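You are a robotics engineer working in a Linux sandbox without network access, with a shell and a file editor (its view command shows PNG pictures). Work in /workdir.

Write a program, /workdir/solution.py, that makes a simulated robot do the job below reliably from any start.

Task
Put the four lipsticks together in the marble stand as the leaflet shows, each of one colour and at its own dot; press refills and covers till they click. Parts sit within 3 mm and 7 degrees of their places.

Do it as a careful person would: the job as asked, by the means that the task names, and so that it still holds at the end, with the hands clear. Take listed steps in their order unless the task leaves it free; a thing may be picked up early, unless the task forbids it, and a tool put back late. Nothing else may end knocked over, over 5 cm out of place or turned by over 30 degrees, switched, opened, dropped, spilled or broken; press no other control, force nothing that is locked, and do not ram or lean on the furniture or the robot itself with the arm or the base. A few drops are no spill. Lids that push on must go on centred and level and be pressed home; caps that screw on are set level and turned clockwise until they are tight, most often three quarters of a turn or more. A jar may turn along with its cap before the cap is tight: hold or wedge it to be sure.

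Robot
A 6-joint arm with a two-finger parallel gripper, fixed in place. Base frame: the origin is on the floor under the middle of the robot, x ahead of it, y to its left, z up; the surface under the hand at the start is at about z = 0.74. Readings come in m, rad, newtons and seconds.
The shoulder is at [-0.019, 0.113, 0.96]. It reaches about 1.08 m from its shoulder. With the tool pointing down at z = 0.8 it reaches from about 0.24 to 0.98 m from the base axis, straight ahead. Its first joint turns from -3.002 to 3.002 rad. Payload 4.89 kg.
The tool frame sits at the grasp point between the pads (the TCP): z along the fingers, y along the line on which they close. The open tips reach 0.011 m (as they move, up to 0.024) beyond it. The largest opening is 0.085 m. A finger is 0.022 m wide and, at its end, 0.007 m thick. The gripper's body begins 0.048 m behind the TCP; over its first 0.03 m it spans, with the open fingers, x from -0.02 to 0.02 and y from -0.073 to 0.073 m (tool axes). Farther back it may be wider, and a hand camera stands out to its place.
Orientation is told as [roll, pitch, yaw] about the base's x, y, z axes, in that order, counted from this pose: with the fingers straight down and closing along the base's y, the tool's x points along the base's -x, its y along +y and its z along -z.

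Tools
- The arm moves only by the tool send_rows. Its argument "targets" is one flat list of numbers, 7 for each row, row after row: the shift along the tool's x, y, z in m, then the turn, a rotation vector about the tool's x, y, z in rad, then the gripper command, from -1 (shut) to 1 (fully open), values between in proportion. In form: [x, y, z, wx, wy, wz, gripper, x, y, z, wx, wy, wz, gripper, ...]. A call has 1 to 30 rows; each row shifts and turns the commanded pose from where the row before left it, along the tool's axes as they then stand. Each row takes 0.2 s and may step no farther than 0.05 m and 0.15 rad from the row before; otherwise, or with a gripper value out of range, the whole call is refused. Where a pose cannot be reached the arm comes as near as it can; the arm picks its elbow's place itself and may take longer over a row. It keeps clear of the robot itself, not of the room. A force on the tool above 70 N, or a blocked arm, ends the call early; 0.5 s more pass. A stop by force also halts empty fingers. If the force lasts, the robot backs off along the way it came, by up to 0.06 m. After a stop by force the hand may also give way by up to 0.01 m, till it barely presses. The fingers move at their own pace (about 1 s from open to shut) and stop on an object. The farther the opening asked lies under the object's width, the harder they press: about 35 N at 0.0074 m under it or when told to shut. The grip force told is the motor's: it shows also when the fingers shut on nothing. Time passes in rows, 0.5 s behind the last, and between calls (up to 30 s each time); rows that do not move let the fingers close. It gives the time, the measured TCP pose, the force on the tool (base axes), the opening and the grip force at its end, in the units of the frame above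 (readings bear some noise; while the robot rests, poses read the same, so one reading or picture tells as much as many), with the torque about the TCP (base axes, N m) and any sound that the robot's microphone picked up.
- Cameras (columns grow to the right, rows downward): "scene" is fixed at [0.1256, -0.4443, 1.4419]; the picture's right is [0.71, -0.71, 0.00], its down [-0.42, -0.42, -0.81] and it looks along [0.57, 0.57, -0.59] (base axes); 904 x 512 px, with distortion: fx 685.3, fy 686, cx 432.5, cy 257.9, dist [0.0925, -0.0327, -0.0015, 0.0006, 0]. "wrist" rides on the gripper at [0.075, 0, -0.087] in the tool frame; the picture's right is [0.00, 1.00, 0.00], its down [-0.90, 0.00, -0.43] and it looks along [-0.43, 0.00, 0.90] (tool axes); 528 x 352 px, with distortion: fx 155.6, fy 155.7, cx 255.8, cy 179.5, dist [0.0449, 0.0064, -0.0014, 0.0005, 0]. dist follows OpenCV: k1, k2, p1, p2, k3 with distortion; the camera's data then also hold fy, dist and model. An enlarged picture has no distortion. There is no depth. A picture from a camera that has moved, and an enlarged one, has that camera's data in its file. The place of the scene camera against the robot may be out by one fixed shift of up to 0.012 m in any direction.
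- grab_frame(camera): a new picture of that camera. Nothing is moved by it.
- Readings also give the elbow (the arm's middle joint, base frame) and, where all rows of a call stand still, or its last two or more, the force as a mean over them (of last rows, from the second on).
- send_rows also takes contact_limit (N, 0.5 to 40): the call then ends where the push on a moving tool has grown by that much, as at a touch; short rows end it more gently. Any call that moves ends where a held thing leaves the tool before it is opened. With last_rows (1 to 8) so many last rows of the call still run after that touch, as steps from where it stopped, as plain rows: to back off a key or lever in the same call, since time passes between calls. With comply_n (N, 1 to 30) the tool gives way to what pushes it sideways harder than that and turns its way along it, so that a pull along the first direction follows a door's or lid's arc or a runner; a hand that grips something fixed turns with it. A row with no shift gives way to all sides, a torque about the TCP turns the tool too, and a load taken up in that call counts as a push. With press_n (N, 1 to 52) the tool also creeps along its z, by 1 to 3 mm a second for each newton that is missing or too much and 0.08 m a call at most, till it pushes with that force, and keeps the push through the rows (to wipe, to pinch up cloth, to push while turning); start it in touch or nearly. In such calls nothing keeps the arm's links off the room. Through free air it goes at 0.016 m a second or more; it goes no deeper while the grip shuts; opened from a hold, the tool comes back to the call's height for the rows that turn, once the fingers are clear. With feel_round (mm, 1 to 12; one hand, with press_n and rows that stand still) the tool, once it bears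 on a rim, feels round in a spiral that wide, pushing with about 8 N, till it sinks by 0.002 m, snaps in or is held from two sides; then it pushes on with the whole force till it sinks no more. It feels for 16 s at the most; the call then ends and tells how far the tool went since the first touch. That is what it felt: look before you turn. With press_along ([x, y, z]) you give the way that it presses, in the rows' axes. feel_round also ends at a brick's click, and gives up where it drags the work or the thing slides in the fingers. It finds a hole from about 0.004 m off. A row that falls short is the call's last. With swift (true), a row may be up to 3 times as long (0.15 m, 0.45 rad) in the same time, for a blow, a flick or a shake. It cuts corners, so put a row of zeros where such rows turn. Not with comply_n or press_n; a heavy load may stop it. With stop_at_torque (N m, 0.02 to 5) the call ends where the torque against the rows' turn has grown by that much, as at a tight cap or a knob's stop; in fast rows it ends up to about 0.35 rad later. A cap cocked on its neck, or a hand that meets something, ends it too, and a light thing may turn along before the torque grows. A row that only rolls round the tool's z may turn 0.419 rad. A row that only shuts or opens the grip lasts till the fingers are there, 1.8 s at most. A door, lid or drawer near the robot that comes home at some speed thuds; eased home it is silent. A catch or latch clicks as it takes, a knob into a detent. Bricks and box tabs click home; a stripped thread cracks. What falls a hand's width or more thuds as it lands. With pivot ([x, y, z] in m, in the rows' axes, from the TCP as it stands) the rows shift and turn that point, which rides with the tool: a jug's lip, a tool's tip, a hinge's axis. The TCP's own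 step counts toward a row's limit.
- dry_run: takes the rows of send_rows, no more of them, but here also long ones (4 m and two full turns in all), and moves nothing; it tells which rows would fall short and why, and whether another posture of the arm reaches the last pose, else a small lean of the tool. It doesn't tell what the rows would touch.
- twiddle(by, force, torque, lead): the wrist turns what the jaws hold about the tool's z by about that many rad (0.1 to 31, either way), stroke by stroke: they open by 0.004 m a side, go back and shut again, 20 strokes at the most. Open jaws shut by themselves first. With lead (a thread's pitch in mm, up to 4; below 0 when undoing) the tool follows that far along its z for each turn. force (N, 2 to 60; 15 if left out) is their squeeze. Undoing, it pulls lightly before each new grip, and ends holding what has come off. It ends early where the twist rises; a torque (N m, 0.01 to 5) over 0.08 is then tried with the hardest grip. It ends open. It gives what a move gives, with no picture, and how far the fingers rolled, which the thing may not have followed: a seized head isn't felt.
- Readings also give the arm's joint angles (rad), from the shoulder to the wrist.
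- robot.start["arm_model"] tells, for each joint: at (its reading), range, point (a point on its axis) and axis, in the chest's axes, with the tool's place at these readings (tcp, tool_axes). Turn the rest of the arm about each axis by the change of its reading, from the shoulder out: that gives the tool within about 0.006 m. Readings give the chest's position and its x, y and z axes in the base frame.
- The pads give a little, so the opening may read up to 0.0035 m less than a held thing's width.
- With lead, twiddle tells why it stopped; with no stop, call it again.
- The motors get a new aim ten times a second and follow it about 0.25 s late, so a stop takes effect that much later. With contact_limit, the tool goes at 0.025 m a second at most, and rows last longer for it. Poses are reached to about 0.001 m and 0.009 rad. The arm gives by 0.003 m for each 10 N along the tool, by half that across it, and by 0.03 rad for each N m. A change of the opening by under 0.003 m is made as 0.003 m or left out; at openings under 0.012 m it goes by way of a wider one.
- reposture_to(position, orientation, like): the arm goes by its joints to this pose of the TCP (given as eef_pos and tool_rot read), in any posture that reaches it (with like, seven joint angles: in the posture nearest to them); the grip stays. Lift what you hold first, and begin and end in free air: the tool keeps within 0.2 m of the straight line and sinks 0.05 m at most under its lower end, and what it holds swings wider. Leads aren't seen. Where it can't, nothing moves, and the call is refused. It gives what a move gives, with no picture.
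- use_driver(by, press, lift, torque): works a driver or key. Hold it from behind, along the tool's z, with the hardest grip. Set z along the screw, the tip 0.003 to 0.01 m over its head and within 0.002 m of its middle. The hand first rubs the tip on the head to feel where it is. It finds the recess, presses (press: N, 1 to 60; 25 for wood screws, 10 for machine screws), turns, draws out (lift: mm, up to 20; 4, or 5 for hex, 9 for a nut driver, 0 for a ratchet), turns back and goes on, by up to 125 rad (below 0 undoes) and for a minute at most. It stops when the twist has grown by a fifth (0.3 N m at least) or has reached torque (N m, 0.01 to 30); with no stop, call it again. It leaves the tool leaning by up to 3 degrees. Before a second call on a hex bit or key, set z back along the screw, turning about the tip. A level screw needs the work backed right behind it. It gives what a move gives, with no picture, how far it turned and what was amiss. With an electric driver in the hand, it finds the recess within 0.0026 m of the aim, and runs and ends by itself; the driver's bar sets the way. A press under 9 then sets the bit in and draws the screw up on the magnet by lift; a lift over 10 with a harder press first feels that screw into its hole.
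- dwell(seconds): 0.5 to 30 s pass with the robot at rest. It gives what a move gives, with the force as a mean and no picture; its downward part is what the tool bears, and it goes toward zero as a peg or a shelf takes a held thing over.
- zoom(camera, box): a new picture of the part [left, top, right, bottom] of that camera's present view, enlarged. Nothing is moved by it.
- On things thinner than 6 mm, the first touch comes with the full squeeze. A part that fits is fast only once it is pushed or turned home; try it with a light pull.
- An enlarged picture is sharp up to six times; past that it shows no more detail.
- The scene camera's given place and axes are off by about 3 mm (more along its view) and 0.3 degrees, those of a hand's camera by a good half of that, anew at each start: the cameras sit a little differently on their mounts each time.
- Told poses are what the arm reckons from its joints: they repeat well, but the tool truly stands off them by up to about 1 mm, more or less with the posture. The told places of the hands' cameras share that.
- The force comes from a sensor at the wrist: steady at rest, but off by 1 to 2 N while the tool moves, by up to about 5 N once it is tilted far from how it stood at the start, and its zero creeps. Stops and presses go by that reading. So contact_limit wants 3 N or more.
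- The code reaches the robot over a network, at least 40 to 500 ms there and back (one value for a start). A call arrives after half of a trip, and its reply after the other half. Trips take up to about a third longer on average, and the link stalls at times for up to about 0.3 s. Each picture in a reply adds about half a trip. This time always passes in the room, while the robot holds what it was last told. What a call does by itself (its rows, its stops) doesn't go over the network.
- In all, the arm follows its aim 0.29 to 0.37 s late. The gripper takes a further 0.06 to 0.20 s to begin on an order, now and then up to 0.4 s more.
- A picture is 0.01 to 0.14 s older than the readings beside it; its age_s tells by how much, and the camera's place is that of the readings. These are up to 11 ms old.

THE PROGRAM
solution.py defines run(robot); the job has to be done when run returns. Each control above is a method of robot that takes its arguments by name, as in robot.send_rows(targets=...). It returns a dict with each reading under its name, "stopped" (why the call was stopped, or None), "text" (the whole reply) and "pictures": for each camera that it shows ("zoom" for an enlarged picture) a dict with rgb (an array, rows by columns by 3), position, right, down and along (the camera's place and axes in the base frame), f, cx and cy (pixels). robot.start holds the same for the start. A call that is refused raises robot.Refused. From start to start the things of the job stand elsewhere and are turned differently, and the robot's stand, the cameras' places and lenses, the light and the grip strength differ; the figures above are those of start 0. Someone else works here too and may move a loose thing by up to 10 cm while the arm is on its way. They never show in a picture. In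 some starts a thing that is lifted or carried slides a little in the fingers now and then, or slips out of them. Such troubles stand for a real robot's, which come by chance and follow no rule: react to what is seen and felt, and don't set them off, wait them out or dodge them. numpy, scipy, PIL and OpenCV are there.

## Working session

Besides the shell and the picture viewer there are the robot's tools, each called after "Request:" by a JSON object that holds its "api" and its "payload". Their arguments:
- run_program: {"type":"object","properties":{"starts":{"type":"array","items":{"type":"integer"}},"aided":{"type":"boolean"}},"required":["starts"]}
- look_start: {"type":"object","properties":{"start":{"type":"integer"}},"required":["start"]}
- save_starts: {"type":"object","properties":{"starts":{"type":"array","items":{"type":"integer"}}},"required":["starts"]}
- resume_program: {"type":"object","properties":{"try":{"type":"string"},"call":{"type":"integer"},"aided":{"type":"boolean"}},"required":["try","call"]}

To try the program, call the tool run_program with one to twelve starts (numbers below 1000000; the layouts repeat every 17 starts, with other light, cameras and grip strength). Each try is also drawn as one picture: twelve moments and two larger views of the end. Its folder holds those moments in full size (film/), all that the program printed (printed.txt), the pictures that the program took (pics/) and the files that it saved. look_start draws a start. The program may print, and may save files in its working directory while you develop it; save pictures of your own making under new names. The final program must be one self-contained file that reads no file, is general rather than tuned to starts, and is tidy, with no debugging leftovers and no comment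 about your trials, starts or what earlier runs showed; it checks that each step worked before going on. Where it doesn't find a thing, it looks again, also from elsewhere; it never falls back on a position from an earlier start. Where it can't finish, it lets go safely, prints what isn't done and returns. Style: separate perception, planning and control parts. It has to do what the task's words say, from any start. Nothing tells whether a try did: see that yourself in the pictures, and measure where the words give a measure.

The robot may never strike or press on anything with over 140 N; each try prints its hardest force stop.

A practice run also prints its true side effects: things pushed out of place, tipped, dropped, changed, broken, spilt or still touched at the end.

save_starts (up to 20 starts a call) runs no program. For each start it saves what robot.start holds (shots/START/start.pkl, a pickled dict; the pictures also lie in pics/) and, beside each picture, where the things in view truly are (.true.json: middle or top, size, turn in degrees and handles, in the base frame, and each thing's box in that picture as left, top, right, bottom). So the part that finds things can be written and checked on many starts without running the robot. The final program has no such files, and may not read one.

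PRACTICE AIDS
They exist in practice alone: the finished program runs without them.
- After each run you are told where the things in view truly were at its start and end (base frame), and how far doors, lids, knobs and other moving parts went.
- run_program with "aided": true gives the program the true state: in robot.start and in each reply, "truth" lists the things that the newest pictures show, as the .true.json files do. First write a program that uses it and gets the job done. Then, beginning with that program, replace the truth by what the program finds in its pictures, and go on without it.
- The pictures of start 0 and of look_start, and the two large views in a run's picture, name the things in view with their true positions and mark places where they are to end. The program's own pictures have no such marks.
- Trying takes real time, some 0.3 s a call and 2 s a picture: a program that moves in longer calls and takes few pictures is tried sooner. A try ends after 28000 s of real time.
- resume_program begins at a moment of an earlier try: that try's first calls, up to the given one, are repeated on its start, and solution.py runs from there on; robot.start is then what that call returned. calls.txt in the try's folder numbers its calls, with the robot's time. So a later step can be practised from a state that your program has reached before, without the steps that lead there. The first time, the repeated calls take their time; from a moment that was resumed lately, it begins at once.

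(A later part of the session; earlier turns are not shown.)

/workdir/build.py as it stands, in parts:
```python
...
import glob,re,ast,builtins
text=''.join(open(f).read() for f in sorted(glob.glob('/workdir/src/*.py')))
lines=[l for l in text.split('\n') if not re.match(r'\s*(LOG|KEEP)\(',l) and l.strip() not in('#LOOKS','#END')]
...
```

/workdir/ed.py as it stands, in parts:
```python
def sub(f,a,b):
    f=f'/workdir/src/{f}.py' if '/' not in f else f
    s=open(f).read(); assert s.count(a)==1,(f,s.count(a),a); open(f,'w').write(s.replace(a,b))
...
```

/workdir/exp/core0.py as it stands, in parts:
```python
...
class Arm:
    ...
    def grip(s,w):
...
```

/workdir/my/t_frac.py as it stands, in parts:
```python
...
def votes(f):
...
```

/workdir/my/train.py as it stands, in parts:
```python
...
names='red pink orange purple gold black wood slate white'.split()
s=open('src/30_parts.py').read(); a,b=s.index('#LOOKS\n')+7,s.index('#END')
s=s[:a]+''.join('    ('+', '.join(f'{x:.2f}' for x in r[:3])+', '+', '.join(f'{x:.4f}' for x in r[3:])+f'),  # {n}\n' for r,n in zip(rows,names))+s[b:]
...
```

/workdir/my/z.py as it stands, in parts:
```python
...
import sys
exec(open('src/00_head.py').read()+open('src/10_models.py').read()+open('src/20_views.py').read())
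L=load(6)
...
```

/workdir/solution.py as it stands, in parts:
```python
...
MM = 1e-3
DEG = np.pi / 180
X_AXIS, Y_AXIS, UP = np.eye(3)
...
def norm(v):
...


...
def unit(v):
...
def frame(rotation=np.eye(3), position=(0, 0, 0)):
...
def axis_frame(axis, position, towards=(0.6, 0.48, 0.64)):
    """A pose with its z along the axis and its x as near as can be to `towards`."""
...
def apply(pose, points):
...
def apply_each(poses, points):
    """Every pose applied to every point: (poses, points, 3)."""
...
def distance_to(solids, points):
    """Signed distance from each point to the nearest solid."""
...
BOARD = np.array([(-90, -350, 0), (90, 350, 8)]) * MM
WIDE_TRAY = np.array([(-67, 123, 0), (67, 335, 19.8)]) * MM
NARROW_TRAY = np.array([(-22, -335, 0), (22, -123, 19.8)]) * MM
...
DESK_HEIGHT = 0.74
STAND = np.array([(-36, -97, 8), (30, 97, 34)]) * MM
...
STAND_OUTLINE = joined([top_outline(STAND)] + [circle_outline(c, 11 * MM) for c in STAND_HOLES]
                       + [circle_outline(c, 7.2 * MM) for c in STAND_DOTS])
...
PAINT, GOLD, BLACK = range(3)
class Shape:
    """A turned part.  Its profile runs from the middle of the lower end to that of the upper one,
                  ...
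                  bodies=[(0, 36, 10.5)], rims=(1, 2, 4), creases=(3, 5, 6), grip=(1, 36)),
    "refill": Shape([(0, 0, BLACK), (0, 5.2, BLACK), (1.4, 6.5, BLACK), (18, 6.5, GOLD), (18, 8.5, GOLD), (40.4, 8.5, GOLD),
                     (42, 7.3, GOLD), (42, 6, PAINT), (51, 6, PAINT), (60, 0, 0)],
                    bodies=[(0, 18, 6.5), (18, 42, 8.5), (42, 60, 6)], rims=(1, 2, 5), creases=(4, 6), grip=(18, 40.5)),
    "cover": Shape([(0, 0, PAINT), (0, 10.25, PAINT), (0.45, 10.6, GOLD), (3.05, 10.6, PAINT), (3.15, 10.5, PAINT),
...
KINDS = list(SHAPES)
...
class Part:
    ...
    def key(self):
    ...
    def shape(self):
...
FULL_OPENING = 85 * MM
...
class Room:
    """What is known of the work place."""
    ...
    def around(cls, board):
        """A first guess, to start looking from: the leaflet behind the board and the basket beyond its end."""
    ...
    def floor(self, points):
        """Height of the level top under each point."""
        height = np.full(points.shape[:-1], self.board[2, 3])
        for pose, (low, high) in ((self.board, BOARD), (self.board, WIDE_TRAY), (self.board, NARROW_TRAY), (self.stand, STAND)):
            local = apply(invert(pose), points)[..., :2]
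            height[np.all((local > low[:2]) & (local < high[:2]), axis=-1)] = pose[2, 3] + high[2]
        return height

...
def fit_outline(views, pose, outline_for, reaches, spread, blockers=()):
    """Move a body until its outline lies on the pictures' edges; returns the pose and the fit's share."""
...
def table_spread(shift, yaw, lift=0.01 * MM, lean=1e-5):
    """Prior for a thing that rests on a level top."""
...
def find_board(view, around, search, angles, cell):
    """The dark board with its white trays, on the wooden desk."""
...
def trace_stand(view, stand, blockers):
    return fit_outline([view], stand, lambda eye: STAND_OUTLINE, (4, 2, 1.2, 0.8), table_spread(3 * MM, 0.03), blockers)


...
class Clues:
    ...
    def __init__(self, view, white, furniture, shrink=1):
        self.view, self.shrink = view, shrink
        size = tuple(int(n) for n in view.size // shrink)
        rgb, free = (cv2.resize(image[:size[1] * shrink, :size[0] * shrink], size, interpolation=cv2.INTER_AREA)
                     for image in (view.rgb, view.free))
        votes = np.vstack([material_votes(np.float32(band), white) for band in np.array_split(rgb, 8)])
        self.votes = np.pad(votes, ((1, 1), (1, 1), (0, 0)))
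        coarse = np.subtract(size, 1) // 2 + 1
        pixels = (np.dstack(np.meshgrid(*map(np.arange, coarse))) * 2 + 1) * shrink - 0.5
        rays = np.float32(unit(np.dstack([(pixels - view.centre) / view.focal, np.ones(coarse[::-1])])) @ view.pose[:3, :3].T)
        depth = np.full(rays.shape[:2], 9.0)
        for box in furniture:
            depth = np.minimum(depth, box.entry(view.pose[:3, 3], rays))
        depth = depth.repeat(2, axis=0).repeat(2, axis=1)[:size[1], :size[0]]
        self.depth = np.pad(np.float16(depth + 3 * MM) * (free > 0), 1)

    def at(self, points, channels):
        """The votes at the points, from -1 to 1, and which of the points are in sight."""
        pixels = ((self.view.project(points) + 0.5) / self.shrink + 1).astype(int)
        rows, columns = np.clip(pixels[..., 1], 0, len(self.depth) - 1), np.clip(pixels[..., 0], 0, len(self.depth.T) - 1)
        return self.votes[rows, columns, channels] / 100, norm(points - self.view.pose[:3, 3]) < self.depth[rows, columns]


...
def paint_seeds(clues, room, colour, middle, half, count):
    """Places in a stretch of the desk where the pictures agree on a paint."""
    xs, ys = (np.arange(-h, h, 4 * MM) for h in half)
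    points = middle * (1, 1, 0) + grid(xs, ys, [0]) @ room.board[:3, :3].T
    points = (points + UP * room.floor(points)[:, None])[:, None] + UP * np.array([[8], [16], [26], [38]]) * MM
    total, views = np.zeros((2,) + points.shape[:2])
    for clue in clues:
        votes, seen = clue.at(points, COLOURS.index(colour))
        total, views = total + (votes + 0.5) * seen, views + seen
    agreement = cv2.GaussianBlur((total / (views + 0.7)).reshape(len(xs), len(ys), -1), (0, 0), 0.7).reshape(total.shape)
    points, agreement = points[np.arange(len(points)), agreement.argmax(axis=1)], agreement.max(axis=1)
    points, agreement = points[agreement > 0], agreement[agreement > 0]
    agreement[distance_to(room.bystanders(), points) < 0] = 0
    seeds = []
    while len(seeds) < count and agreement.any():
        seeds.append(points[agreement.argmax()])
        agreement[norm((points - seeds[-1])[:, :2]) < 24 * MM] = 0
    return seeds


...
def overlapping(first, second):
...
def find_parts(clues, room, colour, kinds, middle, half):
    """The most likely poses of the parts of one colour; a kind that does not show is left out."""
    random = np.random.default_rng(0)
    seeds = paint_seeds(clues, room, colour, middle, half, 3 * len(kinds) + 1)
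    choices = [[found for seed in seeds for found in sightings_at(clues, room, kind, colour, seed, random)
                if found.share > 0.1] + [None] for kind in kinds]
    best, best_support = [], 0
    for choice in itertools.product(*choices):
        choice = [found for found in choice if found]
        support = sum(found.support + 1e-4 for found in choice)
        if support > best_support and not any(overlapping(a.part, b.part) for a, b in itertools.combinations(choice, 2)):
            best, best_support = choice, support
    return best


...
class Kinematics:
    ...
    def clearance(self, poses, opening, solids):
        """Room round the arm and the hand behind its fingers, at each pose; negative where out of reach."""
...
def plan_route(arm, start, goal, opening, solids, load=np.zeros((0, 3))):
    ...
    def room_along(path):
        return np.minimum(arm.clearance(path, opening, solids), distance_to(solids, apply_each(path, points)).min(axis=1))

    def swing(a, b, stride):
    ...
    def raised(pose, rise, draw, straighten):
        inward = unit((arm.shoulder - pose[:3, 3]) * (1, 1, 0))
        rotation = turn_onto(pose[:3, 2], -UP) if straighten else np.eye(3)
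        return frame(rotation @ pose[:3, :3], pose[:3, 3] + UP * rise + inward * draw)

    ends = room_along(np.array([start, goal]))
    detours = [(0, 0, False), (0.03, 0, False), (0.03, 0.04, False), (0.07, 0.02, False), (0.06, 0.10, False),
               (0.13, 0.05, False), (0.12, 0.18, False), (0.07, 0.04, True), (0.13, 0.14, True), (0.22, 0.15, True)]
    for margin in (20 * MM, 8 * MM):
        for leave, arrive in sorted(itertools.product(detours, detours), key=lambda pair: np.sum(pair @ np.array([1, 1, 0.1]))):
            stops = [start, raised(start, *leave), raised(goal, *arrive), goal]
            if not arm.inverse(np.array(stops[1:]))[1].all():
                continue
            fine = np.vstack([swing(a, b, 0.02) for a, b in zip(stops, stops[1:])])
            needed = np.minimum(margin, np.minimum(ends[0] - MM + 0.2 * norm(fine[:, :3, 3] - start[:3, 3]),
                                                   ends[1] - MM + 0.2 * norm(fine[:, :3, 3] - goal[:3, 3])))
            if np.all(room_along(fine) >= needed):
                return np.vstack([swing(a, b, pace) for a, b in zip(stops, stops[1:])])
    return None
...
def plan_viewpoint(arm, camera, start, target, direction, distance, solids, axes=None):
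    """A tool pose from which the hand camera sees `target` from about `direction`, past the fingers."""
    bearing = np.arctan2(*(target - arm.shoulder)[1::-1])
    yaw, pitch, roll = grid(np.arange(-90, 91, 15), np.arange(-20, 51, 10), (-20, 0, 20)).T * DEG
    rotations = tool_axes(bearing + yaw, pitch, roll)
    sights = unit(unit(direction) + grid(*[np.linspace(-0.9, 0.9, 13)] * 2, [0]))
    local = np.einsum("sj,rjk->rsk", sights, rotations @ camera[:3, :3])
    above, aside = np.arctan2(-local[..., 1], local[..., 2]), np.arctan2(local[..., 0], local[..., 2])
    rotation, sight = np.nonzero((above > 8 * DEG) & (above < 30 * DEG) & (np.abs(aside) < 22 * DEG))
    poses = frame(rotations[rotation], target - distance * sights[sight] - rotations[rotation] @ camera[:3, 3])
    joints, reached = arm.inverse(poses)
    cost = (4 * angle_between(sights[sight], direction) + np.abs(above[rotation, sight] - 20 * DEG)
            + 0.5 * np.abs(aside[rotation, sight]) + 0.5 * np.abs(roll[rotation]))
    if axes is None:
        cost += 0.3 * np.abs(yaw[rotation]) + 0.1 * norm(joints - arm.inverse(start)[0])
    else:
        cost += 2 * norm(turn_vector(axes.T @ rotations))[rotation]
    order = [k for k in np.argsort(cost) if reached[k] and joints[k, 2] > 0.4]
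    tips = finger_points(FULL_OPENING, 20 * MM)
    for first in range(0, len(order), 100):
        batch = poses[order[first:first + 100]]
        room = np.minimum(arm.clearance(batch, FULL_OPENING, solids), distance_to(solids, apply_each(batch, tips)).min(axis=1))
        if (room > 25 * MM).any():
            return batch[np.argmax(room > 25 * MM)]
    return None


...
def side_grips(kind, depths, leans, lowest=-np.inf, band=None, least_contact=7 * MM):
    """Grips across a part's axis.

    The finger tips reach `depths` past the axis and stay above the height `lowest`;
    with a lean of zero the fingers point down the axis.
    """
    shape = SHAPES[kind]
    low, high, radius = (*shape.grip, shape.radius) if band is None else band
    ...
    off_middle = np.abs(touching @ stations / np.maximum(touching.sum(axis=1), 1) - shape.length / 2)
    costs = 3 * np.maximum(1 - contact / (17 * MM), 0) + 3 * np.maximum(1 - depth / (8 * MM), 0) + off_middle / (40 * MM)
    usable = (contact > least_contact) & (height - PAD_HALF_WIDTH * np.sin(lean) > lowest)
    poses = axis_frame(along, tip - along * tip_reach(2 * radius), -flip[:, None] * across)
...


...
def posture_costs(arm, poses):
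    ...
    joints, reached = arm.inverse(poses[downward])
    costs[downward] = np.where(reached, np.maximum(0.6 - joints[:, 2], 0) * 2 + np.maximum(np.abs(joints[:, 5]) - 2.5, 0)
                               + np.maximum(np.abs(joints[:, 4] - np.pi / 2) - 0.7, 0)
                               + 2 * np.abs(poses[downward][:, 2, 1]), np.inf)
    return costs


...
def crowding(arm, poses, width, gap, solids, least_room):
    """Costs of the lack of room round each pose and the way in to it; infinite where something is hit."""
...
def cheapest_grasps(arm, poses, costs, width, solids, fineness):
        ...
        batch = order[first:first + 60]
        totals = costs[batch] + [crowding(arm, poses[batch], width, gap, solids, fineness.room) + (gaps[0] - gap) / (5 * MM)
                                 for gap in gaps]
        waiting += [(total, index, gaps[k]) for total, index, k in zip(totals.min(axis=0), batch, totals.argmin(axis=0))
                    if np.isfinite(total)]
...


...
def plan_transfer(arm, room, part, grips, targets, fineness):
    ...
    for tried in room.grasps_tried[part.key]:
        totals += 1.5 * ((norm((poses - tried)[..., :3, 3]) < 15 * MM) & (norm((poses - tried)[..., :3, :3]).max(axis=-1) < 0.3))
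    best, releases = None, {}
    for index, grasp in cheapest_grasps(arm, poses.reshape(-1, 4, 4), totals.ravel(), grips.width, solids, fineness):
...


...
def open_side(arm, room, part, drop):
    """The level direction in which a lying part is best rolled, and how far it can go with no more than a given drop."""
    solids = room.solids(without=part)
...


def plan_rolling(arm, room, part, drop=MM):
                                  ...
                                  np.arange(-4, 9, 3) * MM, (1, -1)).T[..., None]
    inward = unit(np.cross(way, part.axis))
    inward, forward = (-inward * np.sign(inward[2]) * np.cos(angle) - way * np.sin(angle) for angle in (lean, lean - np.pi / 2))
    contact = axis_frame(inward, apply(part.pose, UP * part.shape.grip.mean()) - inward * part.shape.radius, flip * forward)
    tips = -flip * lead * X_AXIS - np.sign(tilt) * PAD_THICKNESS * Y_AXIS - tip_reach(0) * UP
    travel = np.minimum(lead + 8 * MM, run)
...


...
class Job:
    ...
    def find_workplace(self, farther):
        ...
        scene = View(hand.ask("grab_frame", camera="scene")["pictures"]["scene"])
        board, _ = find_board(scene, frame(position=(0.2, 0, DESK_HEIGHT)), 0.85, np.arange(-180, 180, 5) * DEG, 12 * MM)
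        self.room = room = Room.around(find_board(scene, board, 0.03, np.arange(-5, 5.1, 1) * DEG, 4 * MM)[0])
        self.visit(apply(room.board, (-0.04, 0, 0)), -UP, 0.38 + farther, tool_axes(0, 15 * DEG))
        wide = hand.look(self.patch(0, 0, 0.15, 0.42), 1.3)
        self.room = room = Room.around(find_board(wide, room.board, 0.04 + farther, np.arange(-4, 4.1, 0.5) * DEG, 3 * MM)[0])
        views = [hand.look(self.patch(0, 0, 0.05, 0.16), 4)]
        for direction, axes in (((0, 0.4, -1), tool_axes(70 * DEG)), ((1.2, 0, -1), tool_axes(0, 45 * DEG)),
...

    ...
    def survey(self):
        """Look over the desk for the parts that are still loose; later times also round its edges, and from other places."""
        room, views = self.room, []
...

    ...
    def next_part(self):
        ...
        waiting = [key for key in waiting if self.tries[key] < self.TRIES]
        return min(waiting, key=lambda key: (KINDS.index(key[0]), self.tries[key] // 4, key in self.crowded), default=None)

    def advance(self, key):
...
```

```bash
cd /workdir && cat ed.py && cp -r src my/src_before_wrap && python3 - <<'EOF'
import sys
sys.path.insert(0,'/workdir')
def sub(f,a,b):
    p=f'/workdir/src/{f}.py'; t=open(p).read()
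    assert t.count(a)==1,(f,a,t.count(a))
    open(p,'w').write(t.replace(a,b))
sub('10_models','''    "refill": Shape([(0, 0, BLACK), (0, 5.2, BLACK), (1.4, 6.5, BLACK), (18, 6.5, GOLD), (18, 8.5, GOLD), (40.4, 8.5, GOLD),
                     (42, 7.3, GOLD), (42, 6, PAINT), (51, 6, PAINT), (60, 0, 0)],
                    bodies=[(0, 18, 6.5), (18, 42, 8.5), (42, 60, 6)], rims=(1, 2, 5), creases=(4, 6), grip=(18, 40.5)),''',
'''    "refill": Shape([(0, 0, BLACK), (0, 5.2, BLACK), (1.4, 6.5, BLACK), (18, 6.5, GOLD), (18, 8.5, GOLD),
                     (40.4, 8.5, GOLD), (42, 7.3, GOLD), (42, 6, PAINT), (51, 6, PAINT), (60, 0, 0)],
                    bodies=[(0, 18, 6.5), (18, 42, 8.5), (42, 60, 6)], rims=(1, 2, 5), creases=(4, 6), grip=(18, 40.5)),''')
sub('10_models','''        for pose, (low, high) in ((self.board, BOARD), (self.board, WIDE_TRAY), (self.board, NARROW_TRAY), (self.stand, STAND)):
''','''        tops = [(self.board, block) for block in (BOARD, WIDE_TRAY, NARROW_TRAY)] + [(self.stand, STAND)]
        for pose, (low, high) in tops:
''')
sub('20_views','''    return fit_outline([view], stand, lambda eye: STAND_OUTLINE, (4, 2, 1.2, 0.8), table_spread(3 * MM, 0.03), blockers)''',
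'''    return fit_outline([view], stand, lambda eye: STAND_OUTLINE, (4, 2, 1.2, 0.8), table_spread(3 * MM, 0.03), blockers)''')
sub('30_parts','''        rays = np.float32(unit(np.dstack([(pixels - view.centre) / view.focal, np.ones(coarse[::-1])])) @ view.pose[:3, :3].T)
''','''        rays = unit(np.dstack([(pixels - view.centre) / view.focal, np.ones(coarse[::-1])]))
        rays = np.float32(rays @ view.pose[:3, :3].T)
''')
sub('30_parts','''        rows, columns = np.clip(pixels[..., 1], 0, len(self.depth) - 1), np.clip(pixels[..., 0], 0, len(self.depth.T) - 1)
        return self.votes[rows, columns, channels] / 100, norm(points - self.view.pose[:3, 3]) < self.depth[rows, columns]
''','''        rows = np.clip(pixels[..., 1], 0, self.depth.shape[0] - 1)
        columns = np.clip(pixels[..., 0], 0, self.depth.shape[1] - 1)
        in_sight = norm(points - self.view.pose[:3, 3]) < self.depth[rows, columns]
        return self.votes[rows, columns, channels] / 100, in_sight
''')
sub('30_parts','''    agreement = cv2.GaussianBlur((total / (views + 0.7)).reshape(len(xs), len(ys), -1), (0, 0), 0.7).reshape(total.shape)
''','''    agreement = (total / (views + 0.7)).reshape(len(xs), len(ys), -1)
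    agreement = cv2.GaussianBlur(agreement, (0, 0), 0.7).reshape(total.shape)
''')
sub('30_parts','''        if support > best_support and not any(overlapping(a.part, b.part) for a, b in itertools.combinations(choice, 2)):
''','''        pairs = itertools.combinations(choice, 2)
        if support > best_support and not any(overlapping(a.part, b.part) for a, b in pairs):
''')
sub('40_arm','''        return np.minimum(arm.clearance(path, opening, solids), distance_to(solids, apply_each(path, points)).min(axis=1))
''','''        round_fingers = distance_to(solids, apply_each(path, points)).min(axis=1)
        return np.minimum(arm.clearance(path, opening, solids), round_fingers)
''')
sub('40_arm','''    for margin in (20 * MM, 8 * MM):
        for leave, arrive in sorted(itertools.product(detours, detours), key=lambda pair: np.sum(pair @ np.array([1, 1, 0.1]))):
''','''    routes = sorted(itertools.product(detours, detours), key=lambda pair: np.sum(pair @ np.array([1, 1, 0.1])))
    for margin in (20 * MM, 8 * MM):
        for leave, arrive in routes:
''')
sub('40_arm','''        room = np.minimum(arm.clearance(batch, FULL_OPENING, solids), distance_to(solids, apply_each(batch, tips)).min(axis=1))
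''','''        round_fingers = distance_to(solids, apply_each(batch, tips)).min(axis=1)
        room = np.minimum(arm.clearance(batch, FULL_OPENING, solids), round_fingers)
''')
sub('50_grasp','''    costs = 3 * np.maximum(1 - contact / (17 * MM), 0) + 3 * np.maximum(1 - depth / (8 * MM), 0) + off_middle / (40 * MM)
''','''    costs = (3 * np.maximum(1 - contact / (17 * MM), 0) + 3 * np.maximum(1 - depth / (8 * MM), 0)
             + off_middle / (40 * MM))
''')
sub('50_grasp','''    costs[downward] = np.where(reached, np.maximum(0.6 - joints[:, 2], 0) * 2 + np.maximum(np.abs(joints[:, 5]) - 2.5, 0)
                               + np.maximum(np.abs(joints[:, 4] - np.pi / 2) - 0.7, 0)
                               + 2 * np.abs(poses[downward][:, 2, 1]), np.inf)
''','''    strain = (np.maximum(0.6 - joints[:, 2], 0) * 2 + np.maximum(np.abs(joints[:, 5]) - 2.5, 0)
              + np.maximum(np.abs(joints[:, 4] - np.pi / 2) - 0.7, 0))
    costs[downward] = np.where(reached, strain + 2 * np.abs(poses[downward][:, 2, 1]), np.inf)
''')
sub('50_grasp','''        totals = costs[batch] + [crowding(arm, poses[batch], width, gap, solids, fineness.room) + (gaps[0] - gap) / (5 * MM)
                                 for gap in gaps]
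''','''        totals = costs[batch] + [crowding(arm, poses[batch], width, gap, solids, fineness.room)
                                 + (gaps[0] - gap) / (5 * MM) for gap in gaps]
''')
sub('50_grasp','''        totals += 1.5 * ((norm((poses - tried)[..., :3, 3]) < 15 * MM) & (norm((poses - tried)[..., :3, :3]).max(axis=-1) < 0.3))
''','''        change = poses - tried
        totals += 1.5 * ((norm(change[..., :3, 3]) < 15 * MM) & (norm(change[..., :3, :3]).max(axis=-1) < 0.3))
''')
sub('50_grasp','''    """The level direction in which a lying part is best rolled, and how far it can go with no more than a given drop."""''',
'''    """The level direction in which a lying part is best rolled, and how far it can go without a deeper drop."""''')
sub('50_grasp','''    inward = unit(np.cross(way, part.axis))
    inward, forward = (-inward * np.sign(inward[2]) * np.cos(angle) - way * np.sin(angle) for angle in (lean, lean - np.pi / 2))
    contact = axis_frame(inward, apply(part.pose, UP * part.shape.grip.mean()) - inward * part.shape.radius, flip * forward)
''','''    square = unit(np.cross(way, part.axis))
    down, centre = -square * np.sign(square[2]), apply(part.pose, UP * part.shape.grip.mean())
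    inward, forward = (down * np.cos(angle) - way * np.sin(angle) for angle in (lean, lean - np.pi / 2))
    contact = axis_frame(inward, centre - inward * part.shape.radius, flip * forward)
''')
sub('70_task','''        board, _ = find_board(scene, frame(position=(0.2, 0, DESK_HEIGHT)), 0.85, np.arange(-180, 180, 5) * DEG, 12 * MM)
        self.room = room = Room.around(find_board(scene, board, 0.03, np.arange(-5, 5.1, 1) * DEG, 4 * MM)[0])
''','''        within_reach = frame(position=(0.2, 0, DESK_HEIGHT))
        board, _ = find_board(scene, within_reach, 0.85, np.arange(-180, 180, 5) * DEG, 12 * MM)
        board, _ = find_board(scene, board, 0.03, np.arange(-5, 5.1, 1) * DEG, 4 * MM)
        self.room = room = Room.around(board)
''')
sub('70_task','''        self.room = room = Room.around(find_board(wide, room.board, 0.04 + farther, np.arange(-4, 4.1, 0.5) * DEG, 3 * MM)[0])
''','''        board, _ = find_board(wide, board, 0.04 + farther, np.arange(-4, 4.1, 0.5) * DEG, 3 * MM)
        self.room = room = Room.around(board)
''')
sub('70_task','''        """Look over the desk for the parts that are still loose; later times also round its edges, and from other places."""''',
'''        """Look over the desk for the loose parts; later times also round its edges, and from other places."""''')
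sub('70_task','''        return min(waiting, key=lambda key: (KINDS.index(key[0]), self.tries[key] // 4, key in self.crowded), default=None)
''','''        waiting.sort(key=lambda key: (KINDS.index(key[0]), self.tries[key] // 4, key in self.crowded))
        return waiting[0] if waiting else None
''')
EOF
python3 build.py && python3 -m py_compile solution.py && grep -n '.\{121,\}' solution.py; cat py; ls my | head -80
```

```text
def sub(f,a,b):
    f=f'/workdir/src/{f}.py' if '/' not in f else f
    s=open(f).read(); assert s.count(a)==1,(f,s.count(a),a); open(f,'w').write(s.replace(a,b))
def between(f,a,b,new):
    f=f'/workdir/src/{f}.py' if '/' not in f else f
    s=open(f).read(); i=s.index(a); j=s.index(b,i) if b else len(s); open(f,'w').write(s[:i]+new+s[j:])
2046 lines; longest 120 ; over 120: 0
#!/bin/bash
cd /workdir; PYTHONPATH=$PYTHONPATH:/workdir exec python3 "$@"
a.png
b.png
boards.pkl
c.py
c2.py
carries.pkl
carries.py
col.npy
col2.pkl
dims.py
drops.py
found.pkl
g.py
hard.py
held.pkl
heldset.py
lf.py
lf2.py
lf3.py
m1.py
meas.py
meas2.py
mkboards.py
mkrooms.py
o.png
o1.txt
p1.txt
p2.txt
prof.py
s.py
sheet0.png
sheet1.png
sheet2.png
sheet3.png
slips.py
src_before_wrap
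stuck.pkl
t_207.py
t_board.py
t_carry.py
t_col.py
t_col2.py
t_drag.py
t_drag2.py
t_drag3.py
t_find.py
t_frac.py
t_held.py
t_insp.py
t_leaf.py
t_leaf2.py
t_plan.py
t_rec.py
t_rec2.py
t_stand.py
t_surv.py
t_surv2.py
train.py
train2.py
train3.py
v.py
v1.py
v10.py
v11.py
v12.py
v13.py
v14.py
v15.py
v16.py
v2.py
v3.py
v4.py
v5.py
v6.py
v7.py
v8.py
v9.py
z.py
```

```bash
cd /workdir && df -h . | tail -1 && du -sh runs && md5sum solution.py && cp solution.py my/final_a.py
```

```text
/dev/vda        252G   18G   64G  22% /
16G	runs
3e0dc3e74df97b8b0f1805f2249b3a0b  solution.py
```

Request:
{"api": "run_program", "payload": {"starts": [300,301,302,303,304,305,306,307,308,309,310,311], "aided": false}}

```text
start 300: the program ran to its end; ended at 1343 s after 838 calls; force stops 0; side effects: none; picture: runs/027_start300/film.png
truly, at the start (base frame, m): lipstick case middle [0.605, -0.012, 0.766], turned 50.0 degrees; lipstick case middle [0.59, 0.22, 0.766], turned 123.0 degrees; lipstick case middle [0.66, 0.304, 0.75], turned -175.0 degrees; lipstick case middle [0.787, 0.262, 0.75], turned -86.0 degrees; lipstick refill middle [0.765, 0.216, 0.756], turned 145.0 degrees; lipstick cover middle [0.656, -0.492, 0.751], turned 57.0 degrees; lipstick refill middle [0.783, -0.026, 0.75], turned -6.0 degrees; lipstick cover middle [0.61, -0.092, 0.759], turned 73.0 degrees; lipstick refill middle [0.488, 0.093, 0.749], turned -4.0 degrees; lipstick cover middle [0.584, -0.287, 0.758], turned 99.0 degrees; lipstick refill middle [0.778, -0.058, 0.753], turned 57.0 degrees; lipstick cover middle [0.728, -0.348, 0.759], turned -43.0 degrees
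truly, at the end (base frame, m): lipstick case middle [0.682, -0.013, 0.776], turned 77.0 degrees; lipstick case middle [0.681, -0.062, 0.776], turned 152.0 degrees; lipstick case middle [0.681, -0.11, 0.776], turned 45.0 degrees; lipstick case middle [0.68, -0.158, 0.776], turned 155.0 degrees; lipstick cover middle [0.682, -0.013, 0.818], turned 12.0 degrees; lipstick cover middle [0.681, -0.062, 0.818], turned -154.0 degrees; lipstick cover middle [0.681, -0.11, 0.818], turned 169.0 degrees; lipstick cover middle [0.68, -0.158, 0.818], turned 177.0 degrees; lipstick stand middle [0.672, -0.085, 0.761], turned -90.0 degrees; lipstick work board middle [0.675, -0.085, 0.75], turned -90.0 degrees; lipstick leaflet middle [0.93, -0.085, 0.873], turned -90.0 degrees
purple case: it slipped out
red refill: it slipped out

start 301: the program ran to its end; ended at 933 s after 654 calls; force stops 0; side effects: none; picture: runs/027_start301/film.png
truly, at the start (base frame, m): lipstick case middle [0.513, 0.521, 0.75], turned -91.0 degrees; lipstick case middle [0.535, 0.749, 0.758], turned -135.0 degrees; lipstick case middle [0.523, 0.477, 0.758], turned -36.0 degrees; lipstick case middle [0.58, 0.621, 0.769], turned -90.0 degrees; lipstick refill middle [0.734, 0.675, 0.75], turned 60.0 degrees; lipstick cover middle [0.546, 0.267, 0.759], turned -169.0 degrees; lipstick refill middle [0.739, 0.494, 0.748], turned -71.0 degrees; lipstick cover middle [0.479, 0.438, 0.751], turned -42.0 degrees; lipstick refill middle [0.736, 0.598, 0.748], turned -8.0 degrees; lipstick cover middle [0.659, 0.041, 0.758], turned 174.0 degrees; lipstick refill middle [0.758, 0.583, 0.748], turned -45.0 degrees; lipstick cover middle [0.707, 0.019, 0.758], turned 26.0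 degrees; lipstick stand middle [0.622, 0.365, 0.761], turned -90.0 degrees; lipstick work board middle [0.625, 0.365, 0.75], turned -90.0 degrees; lipstick leaflet middle [0.88, 0.365, 0.873], turned -90.0 degrees
truly, at the end (base frame, m): lipstick case middle [0.632, 0.437, 0.776], turned -142.0 degrees; lipstick case middle [0.632, 0.389, 0.776], turned -75.0 degrees; lipstick case middle [0.632, 0.341, 0.776], turned 24.0 degrees; lipstick case middle [0.632, 0.293, 0.776], turned -31.0 degrees; lipstick cover middle [0.632, 0.437, 0.818], turned -163.0 degrees; lipstick cover middle [0.632, 0.389, 0.818], turned -101.0 degrees; lipstick cover middle [0.632, 0.341, 0.818], turned -127.0 degrees; lipstick cover middle [0.632, 0.293, 0.818], turned -140.0 degrees; lipstick stand middle [0.622, 0.365, 0.761], turned -90.0 degrees; lipstick work board middle [0.625, 0.365, 0.75], turned -90.0 degrees; lipstick leaflet middle [0.88, 0.365, 0.873], turned -90.0 degrees
pink case: it has moved

start 302: the program ran to its end; ended at 882 s after 571 calls; force stops 0; side effects: none; picture: runs/027_start302/film.png
truly, at the start (base frame, m): lipstick case middle [0.68, 0.567, 0.769], turned -90.0 degrees; lipstick case middle [0.599, 0.65, 0.758], turned 124.0 degrees; lipstick case middle [0.612, 0.214, 0.75], turned 92.0 degrees; lipstick case middle [0.642, 0.483, 0.766], turned 118.0 degrees; lipstick refill middle [0.643, 0.558, 0.756], turned 161.0 degrees; lipstick cover middle [0.81, -0.028, 0.751], turned 118.0 degrees; lipstick refill middle [0.837, 0.515, 0.75], turned 48.0 degrees; lipstick cover middle [0.803, 0.083, 0.758], turned 140.0 degrees; lipstick refill middle [0.811, 0.663, 0.756], turned 22.0 degrees; lipstick cover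 middle [0.646, 0.289, 0.758], turned 134.0 degrees; lipstick refill middle [0.798, 0.286, 0.757], turned 67.0 degrees; lipstick cover middle [0.689, 0.212, 0.759], turned 177.0 degrees; lipstick stand middle [0.722, 0.365, 0.761], turned -90.0 degrees
truly, at the end (base frame, m): lipstick case middle [0.73, 0.437, 0.776], turned -60.0 degrees; lipstick case middle [0.73, 0.389, 0.776], turned 125.0 degrees; lipstick case middle [0.73, 0.342, 0.776], turned 42.0 degrees; lipstick case middle [0.731, 0.293, 0.776], turned 119.0 degrees; lipstick cover middle [0.73, 0.437, 0.818], turned 15.0 degrees; lipstick cover middle [0.73, 0.389, 0.818], turned 174.0 degrees; lipstick cover middle [0.73, 0.342, 0.818], turned 154.0 degrees; lipstick cover middle [0.731, 0.293, 0.818], turned 154.0 degrees; lipstick stand middle [0.722, 0.365, 0.761], turned -90.0 degrees; lipstick work board middle [0.725, 0.365, 0.75], turned -90.0 degrees; lipstick leaflet middle [0.98, 0.365, 0.873], turned -90.0 degrees

start 303: the program ran to its end; ended at 876 s after 545 calls; force stops 0; side effects: none; picture: runs/027_start303/film.png
truly, at the start (base frame, m): lipstick case middle [0.622, 0.656, 0.75], turned -5.0 degrees; lipstick case middle [0.544, 0.634, 0.758], turned -55.0 degrees; lipstick case middle [0.521, 0.359, 0.758], turned 26.0 degrees; lipstick case middle [0.54, 0.493, 0.766], turned 45.0 degrees; lipstick refill middle [0.684, 0.635, 0.748], turned 82.0 degrees; lipstick cover middle [0.693, -0.069, 0.758], turned 17.0 degrees; lipstick refill middle [0.701, 0.409, 0.778], turned 44.0 degrees; lipstick cover middle [0.539, 0.274, 0.758], turned 31.0 degrees; lipstick refill middle [0.752, 0.463, 0.748], turned -59.0 degrees; lipstick cover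 middle [0.734, -0.026, 0.755], turned -43.0 degrees; lipstick refill middle [0.748, 0.442, 0.748], turned 113.0 degrees; lipstick cover middle [0.674, -0.019, 0.759], turned -132.0 degrees; lipstick stand middle [0.622, 0.265, 0.761], turned -90.0 degrees; lipstick work board middle [0.625, 0.265, 0.75], turned -90.0 degrees; lipstick leaflet middle [0.88, 0.265, 0.873], turned -90.0 degrees
truly, at the end (base frame, m): lipstick case middle [0.63, 0.337, 0.776], turned 180.0 degrees; lipstick case middle [0.631, 0.29, 0.776], turned -156.0 degrees; lipstick case middle [0.632, 0.242, 0.776], turned -61.0 degrees; lipstick case middle [0.632, 0.193, 0.776], turned 147.0 degrees; lipstick cover middle [0.63, 0.337, 0.818], turned -146.0 degrees; lipstick cover middle [0.631, 0.29, 0.818], turned 116.0 degrees; lipstick cover middle [0.632, 0.242, 0.818], turned 67.0 degrees; lipstick cover middle [0.632, 0.193, 0.818], turned -169.0 degrees; lipstick stand middle [0.622, 0.265, 0.761], turned -90.0 degrees; lipstick work board middle [0.625, 0.265, 0.75], turned -90.0 degrees; lipstick leaflet middle [0.88, 0.265, 0.873], turned -90.0 degrees

start 304: the program ran to its end; ended at 1091 s after 895 calls; force stops 0; side effects: none; picture: runs/027_start304/film.png
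truly, at the start (base frame, m): lipstick case middle [0.499, 0.234, 0.75], turned -90.0 degrees; lipstick case middle [0.582, 0.613, 0.766], turned 22.0 degrees; lipstick case middle [0.541, 0.503, 0.766], turned -165.0 degrees; lipstick case middle [0.631, 0.648, 0.75], turned 1.0 degrees; lipstick refill middle [0.475, 0.37, 0.749], turned -161.0 degrees; lipstick cover middle [0.577, 0.016, 0.759], turned 95.0 degrees; lipstick refill middle [0.747, 0.265, 0.748], turned -53.0 degrees; lipstick cover middle [0.78, 0.005, 0.751], turned -178.0 degrees; lipstick refill middle [0.777, 0.528, 0.749], turned 24.0 degrees; lipstick cover middle [0.561, 0.074, 0.759], turned -5.0 degrees; lipstick refill middle [0.735, 0.331, 0.75], turned 57.0 degrees; lipstick cover middle [0.522, 0.098, 0.755], turned -142.0 degrees; lipstick stand middle [0.622, 0.265, 0.761], turned -90.0 degrees; lipstick leaflet middle [0.88, 0.265, 0.873], turned -90.0 degrees; lipstick work board middle [0.625, 0.265, 0.75], turned -90.0 degrees
truly, at the end (base frame, m): lipstick case middle [0.631, 0.338, 0.776], turned -59.0 degrees; lipstick case middle [0.631, 0.29, 0.776], turned 22.0 degrees; lipstick case middle [0.63, 0.241, 0.776], turned -63.0 degrees; lipstick case middle [0.631, 0.192, 0.776], turned -117.0 degrees; lipstick cover middle [0.631, 0.338, 0.818], turned -163.0 degrees; lipstick cover middle [0.631, 0.29, 0.818], turned -23.0 degrees; lipstick cover middle [0.63, 0.241, 0.818], turned -168.0 degrees; lipstick cover middle [0.631, 0.192, 0.818], turned -41.0 degrees; lipstick stand middle [0.622, 0.265, 0.761], turned -90.0 degrees; lipstick work board middle [0.625, 0.265, 0.75], turned -90.0 degrees; lipstick leaflet middle [0.88, 0.265, 0.873], turned -90.0 degrees
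orange case: it slipped out
purple case: it slipped out
pink cover: it slipped out

start 305: the program ran to its end; ended at 699 s after 489 calls; force stops 0; side effects: none; picture: runs/027_start305/film.png
truly, at the start (base frame, m): lipstick case middle [0.377, 0.726, 0.758], turned -160.0 degrees; lipstick case middle [0.2, 0.634, 0.766], turned -128.0 degrees; lipstick case middle [0.228, 0.583, 0.758], turned -45.0 degrees; lipstick case middle [0.254, 0.637, 0.769], turned -45.0 degrees; lipstick refill middle [0.236, 0.446, 0.749], turned 49.0 degrees; lipstick cover middle [0.744, 0.297, 0.758], turned -108.0 degrees; lipstick refill middle [0.446, 0.624, 0.756], turned -161.0 degrees; lipstick cover middle [0.54, 0.296, 0.759], turned -135.0 degrees; lipstick refill middle [0.327, 0.737, 0.757], turned -137.0 degrees; lipstick cover middle [0.679, 0.216, 0.758], turned -156.0 degrees; lipstick refill middle [0.509, 0.613, 0.749], turned 101.0 degrees; lipstick cover middle [0.746, 0.434, 0.751], turned 67.0 degrees; lipstick stand middle [0.465, 0.486, 0.761], turned -45.0 degrees; lipstick work board middle [0.467, 0.488, 0.75], turned -45.0 degrees
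truly, at the end (base frame, m): lipstick case middle [0.419, 0.543, 0.776], turned -169.0 degrees; lipstick case middle [0.453, 0.509, 0.776], turned -132.0 degrees; lipstick case middle [0.487, 0.475, 0.776], turned -42.0 degrees; lipstick case middle [0.521, 0.441, 0.776], turned -50.0 degrees; lipstick cover middle [0.419, 0.543, 0.818], turned -127.0 degrees; lipstick cover middle [0.453, 0.509, 0.818], turned -134.0 degrees; lipstick cover middle [0.487, 0.475, 0.818], turned -147.0 degrees; lipstick cover middle [0.521, 0.441, 0.818], turned 169.0 degrees; lipstick stand middle [0.464, 0.486, 0.761], turned -45.0 degrees; lipstick work board middle [0.467, 0.488, 0.75], turned -45.0 degrees; lipstick leaflet middle [0.647, 0.668, 0.873], turned -45.0 degrees

start 306: the program ran to its end; ended at 977 s after 664 calls; force stops 0; side effects: none; picture: runs/027_start306/film.png
truly, at the start (base frame, m): lipstick case middle [0.75, 0.427, 0.758], turned 51.0 degrees; lipstick case middle [0.602, 0.389, 0.75], turned -91.0 degrees; lipstick case middle [0.849, 0.307, 0.75], turned 90.0 degrees; lipstick case middle [0.596, 0.312, 0.75], turned 93.0 degrees; lipstick refill middle [0.645, 0.258, 0.756], turned -18.0 degrees; lipstick cover middle [0.685, -0.127, 0.758], turned -21.0 degrees; lipstick refill middle [0.788, -0.073, 0.757], turned -63.0 degrees; lipstick cover middle [0.883, -0.224, 0.751], turned -179.0 degrees; lipstick refill middle [0.691, 0.456, 0.749], turned -71.0 degrees; lipstick cover middle [0.644, -0.084, 0.758], turned 83.0 degrees; lipstick refill middle [0.838, 0.202, 0.748], turned 113.0 degrees; lipstick cover middle [0.601, -0.145, 0.751], turned 176.0 degrees
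truly, at the end (base frame, m): lipstick case middle [0.731, 0.136, 0.776], turned 155.0 degrees; lipstick case middle [0.73, 0.088, 0.776], turned 39.0 degrees; lipstick case middle [0.731, 0.04, 0.776], turned 54.0 degrees; lipstick case middle [0.731, -0.008, 0.776], turned 94.0 degrees; lipstick cover middle [0.731, 0.136, 0.818], turned 142.0 degrees; lipstick cover middle [0.73, 0.088, 0.818], turned -144.0 degrees; lipstick cover middle [0.731, 0.04, 0.818], turned -64.0 degrees; lipstick cover middle [0.731, -0.008, 0.818], turned 144.0 degrees; lipstick stand middle [0.722, 0.065, 0.761], turned -90.0 degrees; lipstick work board middle [0.725, 0.065, 0.75], turned -90.0 degrees; lipstick leaflet middle [0.972, 0.048, 0.873], turned -90.0 degrees
pink case: it has moved

start 307: the program ran to its end; ended at 1182 s after 737 calls; force stops 0; side effects: none; picture: runs/027_start307/film.png
truly, at the start (base frame, m): lipstick case middle [0.589, 0.395, 0.766], turned 129.0 degrees; lipstick case middle [0.574, 0.705, 0.758], turned 130.0 degrees; lipstick case middle [0.566, 0.243, 0.75], turned 88.0 degrees; lipstick case middle [0.63, 0.571, 0.769], turned -90.0 degrees; lipstick refill middle [0.677, 0.753, 0.749], turned -90.0 degrees; lipstick cover middle [0.772, 0.022, 0.757], turned -31.0 degrees; lipstick refill middle [0.789, 0.526, 0.748], turned -18.0 degrees; lipstick cover middle [0.711, 0.038, 0.758], turned -170.0 degrees; lipstick refill middle [0.792, 0.579, 0.749], turned 108.0 degrees; lipstick cover middle [0.624, -0.014, 0.759], turned 93.0 degrees; lipstick refill middle [0.798, 0.342, 0.748], turned 62.0 degrees; lipstick cover middle [0.778, 0.076, 0.75], turned -91.0 degrees
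truly, at the end (base frame, m): lipstick case middle [0.681, 0.388, 0.776], turned 129.0 degrees; lipstick case middle [0.681, 0.34, 0.776], turned 86.0 degrees; lipstick case middle [0.682, 0.292, 0.776], turned 16.0 degrees; lipstick case middle [0.682, 0.244, 0.776], turned -105.0 degrees; lipstick cover middle [0.681, 0.388, 0.818], turned 158.0 degrees; lipstick cover middle [0.681, 0.34, 0.818], turned -71.0 degrees; lipstick cover middle [0.682, 0.292, 0.818], turned 78.0 degrees; lipstick cover middle [0.682, 0.244, 0.818], turned -147.0 degrees; lipstick stand middle [0.672, 0.315, 0.761], turned -90.0 degrees; lipstick work board middle [0.675, 0.315, 0.75], turned -90.0 degrees; lipstick leaflet middle [0.93, 0.315, 0.873], turned -90.0 degrees
pink cover: the fingers missed it

start 308: the program ran to its end; ended at 796 s after 522 calls; force stops 0; side effects: none; picture: runs/027_start308/film.png
truly, at the start (base frame, m): lipstick case middle [0.657, 0.404, 0.766], turned -151.0 degrees; lipstick case middle [0.695, 0.741, 0.758], turned -116.0 degrees; lipstick case middle [0.641, 0.516, 0.766], turned 63.0 degrees; lipstick case middle [0.622, 0.597, 0.758], turned 124.0 degrees; lipstick refill middle [0.548, 0.466, 0.749], turned -176.0 degrees; lipstick cover middle [0.662, 0.204, 0.759], turned -64.0 degrees; lipstick refill middle [0.798, 0.238, 0.757], turned -108.0 degrees; lipstick cover middle [0.63, 0.117, 0.757], turned -179.0 degrees; lipstick refill middle [0.872, 0.626, 0.749], turned -6.0 degrees; lipstick cover middle [0.811, -0.006, 0.75], turned -91.0 degrees; lipstick refill middle [0.837, 0.537, 0.748], turned 78.0 degrees; lipstick cover middle [0.567, 0.316, 0.751], turned -10.0 degrees; lipstick stand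 middle [0.722, 0.365, 0.761], turned -90.0 degrees; lipstick work board middle [0.725, 0.365, 0.75], turned -90.0 degrees
truly, at the end (base frame, m): lipstick case middle [0.73, 0.436, 0.776], turned -102.0 degrees; lipstick case middle [0.73, 0.389, 0.776], turned -105.0 degrees; lipstick case middle [0.731, 0.341, 0.776], turned 93.0 degrees; lipstick case middle [0.731, 0.293, 0.776], turned 140.0 degrees; lipstick cover middle [0.73, 0.436, 0.818], turned -153.0 degrees; lipstick cover middle [0.73, 0.389, 0.818], turned 153.0 degrees; lipstick cover middle [0.731, 0.341, 0.818], turned 140.0 degrees; lipstick cover middle [0.731, 0.293, 0.818], turned 140.0 degrees; lipstick stand middle [0.722, 0.365, 0.761], turned -90.0 degrees; lipstick work board middle [0.725, 0.365, 0.75], turned -90.0 degrees; lipstick leaflet middle [0.975, 0.279, 0.873], turned -91.0 degrees
red case: it has moved

start 309: the program ran to its end; ended at 888 s after 576 calls; force stops 0; side effects: none; picture: runs/027_start309/film.png
truly, at the start (base frame, m): lipstick case middle [0.654, 0.424, 0.766], turned 127.0 degrees; lipstick case middle [0.596, 0.639, 0.758], turned 116.0 degrees; lipstick case middle [0.828, 0.698, 0.758], turned 102.0 degrees; lipstick case middle [0.68, 0.621, 0.769], turned -90.0 degrees; lipstick refill middle [0.613, 0.467, 0.75], turned -131.0 degrees; lipstick cover middle [0.66, 0.151, 0.759], turned 43.0 degrees; lipstick refill middle [0.792, 0.47, 0.757], turned 130.0 degrees; lipstick cover middle [0.678, 0.107, 0.759], turned 134.0 degrees; lipstick refill middle [0.742, 0.712, 0.756], turned -84.0 degrees; lipstick cover middle [0.804, 0.125, 0.758], turned 113.0 degrees; lipstick refill middle [0.836, 0.372, 0.75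], turned 33.0 degrees; lipstick cover middle [0.734, 0.017, 0.758], turned 90.0 degrees; lipstick stand middle [0.722, 0.365, 0.761], turned -90.0 degrees
truly, at the end (base frame, m): lipstick case middle [0.731, 0.437, 0.776], turned -168.0 degrees; lipstick case middle [0.731, 0.389, 0.776], turned 177.0 degrees; lipstick case middle [0.731, 0.341, 0.776], turned 97.0 degrees; lipstick case middle [0.73, 0.292, 0.776], turned -47.0 degrees; lipstick cover middle [0.731, 0.437, 0.818], turned -162.0 degrees; lipstick cover middle [0.731, 0.389, 0.818], turned -178.0 degrees; lipstick cover middle [0.731, 0.341, 0.818], turned -176.0 degrees; lipstick cover middle [0.73, 0.292, 0.818], turned 164.0 degrees; lipstick stand middle [0.722, 0.365, 0.761], turned -90.0 degrees; lipstick work board middle [0.725, 0.365, 0.75], turned -90.0 degrees; lipstick leaflet middle [0.98, 0.381, 0.873], turned -89.0 degrees
red case: it has moved

start 310: the program ran to its end; ended at 902 s after 619 calls; force stops 0; side effects: none; picture: runs/027_start310/film.png
truly, at the start (base frame, m): lipstick case middle [0.702, 0.679, 0.758], turned 124.0 degrees; lipstick case middle [0.539, 0.66, 0.766], turned 103.0 degrees; lipstick case middle [0.505, 0.154, 0.75], turned 94.0 degrees; lipstick case middle [0.541, 0.431, 0.766], turned 144.0 degrees; lipstick refill middle [0.551, 0.368, 0.756], turned 70.0 degrees; lipstick cover middle [0.461, 0.279, 0.751], turned 5.0 degrees; lipstick refill middle [0.696, 0.294, 0.756], turned 112.0 degrees; lipstick cover middle [0.57, 0.023, 0.758], turned -59.0 degrees; lipstick refill middle [0.487, 0.483, 0.749], turned 9.0 degrees; lipstick cover middle [0.588, 0.101, 0.758], turned -123.0 degrees; lipstick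 refill middle [0.743, 0.276, 0.748], turned -33.0 degrees; lipstick cover middle [0.689, 0.056, 0.758], turned 177.0 degrees; lipstick stand middle [0.622, 0.315, 0.761], turned -90.0 degrees; lipstick work board middle [0.625, 0.315, 0.75], turned -90.0 degrees
truly, at the end (base frame, m): lipstick case middle [0.63, 0.387, 0.776], turned 67.0 degrees; lipstick case middle [0.631, 0.339, 0.776], turned 99.0 degrees; lipstick case middle [0.631, 0.291, 0.776], turned 104.0 degrees; lipstick case middle [0.631, 0.243, 0.776], turned 145.0 degrees; lipstick cover middle [0.63, 0.387, 0.818], turned -162.0 degrees; lipstick cover middle [0.631, 0.339, 0.818], turned -159.0 degrees; lipstick cover middle [0.631, 0.291, 0.818], turned 154.0 degrees; lipstick cover middle [0.631, 0.243, 0.818], turned -156.0 degrees; lipstick stand middle [0.622, 0.315, 0.761], turned -90.0 degrees; lipstick work board middle [0.625, 0.315, 0.75], turned -90.0 degrees; lipstick leaflet middle [0.88, 0.315, 0.873], turned -90.0 degrees
red case: it has moved

start 311: the program ran to its end; ended at 976 s after 567 calls; force stops 0; side effects: none; picture: runs/027_start311/film.png
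truly, at the start (base frame, m): lipstick case middle [0.68, 0.413, 0.769], turned -69.0 degrees; lipstick case middle [0.605, 0.563, 0.758], turned 137.0 degrees; lipstick case middle [0.837, 0.505, 0.75], turned 83.0 degrees; lipstick case middle [0.848, 0.617, 0.75], turned 92.0 degrees; lipstick refill middle [0.597, 0.386, 0.749], turned 41.0 degrees; lipstick cover middle [0.737, -0.173, 0.751], turned -79.0 degrees; lipstick refill middle [0.846, 0.332, 0.748], turned 17.0 degrees; lipstick cover middle [0.668, 0.06, 0.758], turned -15.0 degrees; lipstick refill middle [0.544, 0.52, 0.749], turned -25.0 degrees; lipstick cover middle [0.571, 0.042, 0.751], turned -1.0 degrees; lipstick refill middle [0.864, 0.44, 0.749], turned 169.0 degrees; lipstick cover middle [0.679, -0.035, 0.758], turned 34.0 degrees
truly, at the end (base frame, m): lipstick case middle [0.732, 0.338, 0.776], turned 51.0 degrees; lipstick case middle [0.731, 0.289, 0.776], turned -102.0 degrees; lipstick case middle [0.732, 0.241, 0.776], turned 93.0 degrees; lipstick case middle [0.731, 0.193, 0.776], turned -21.0 degrees; lipstick cover middle [0.732, 0.338, 0.818], turned 40.0 degrees; lipstick cover middle [0.731, 0.289, 0.818], turned -170.0 degrees; lipstick cover middle [0.732, 0.241, 0.818], turned -159.0 degrees; lipstick cover middle [0.731, 0.193, 0.818], turned 175.0 degrees; lipstick stand middle [0.722, 0.265, 0.761], turned -90.0 degrees; lipstick work board middle [0.725, 0.265, 0.75], turned -90.0 degrees; lipstick leaflet middle [0.98, 0.265, 0.873], turned -90.0 degrees
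```

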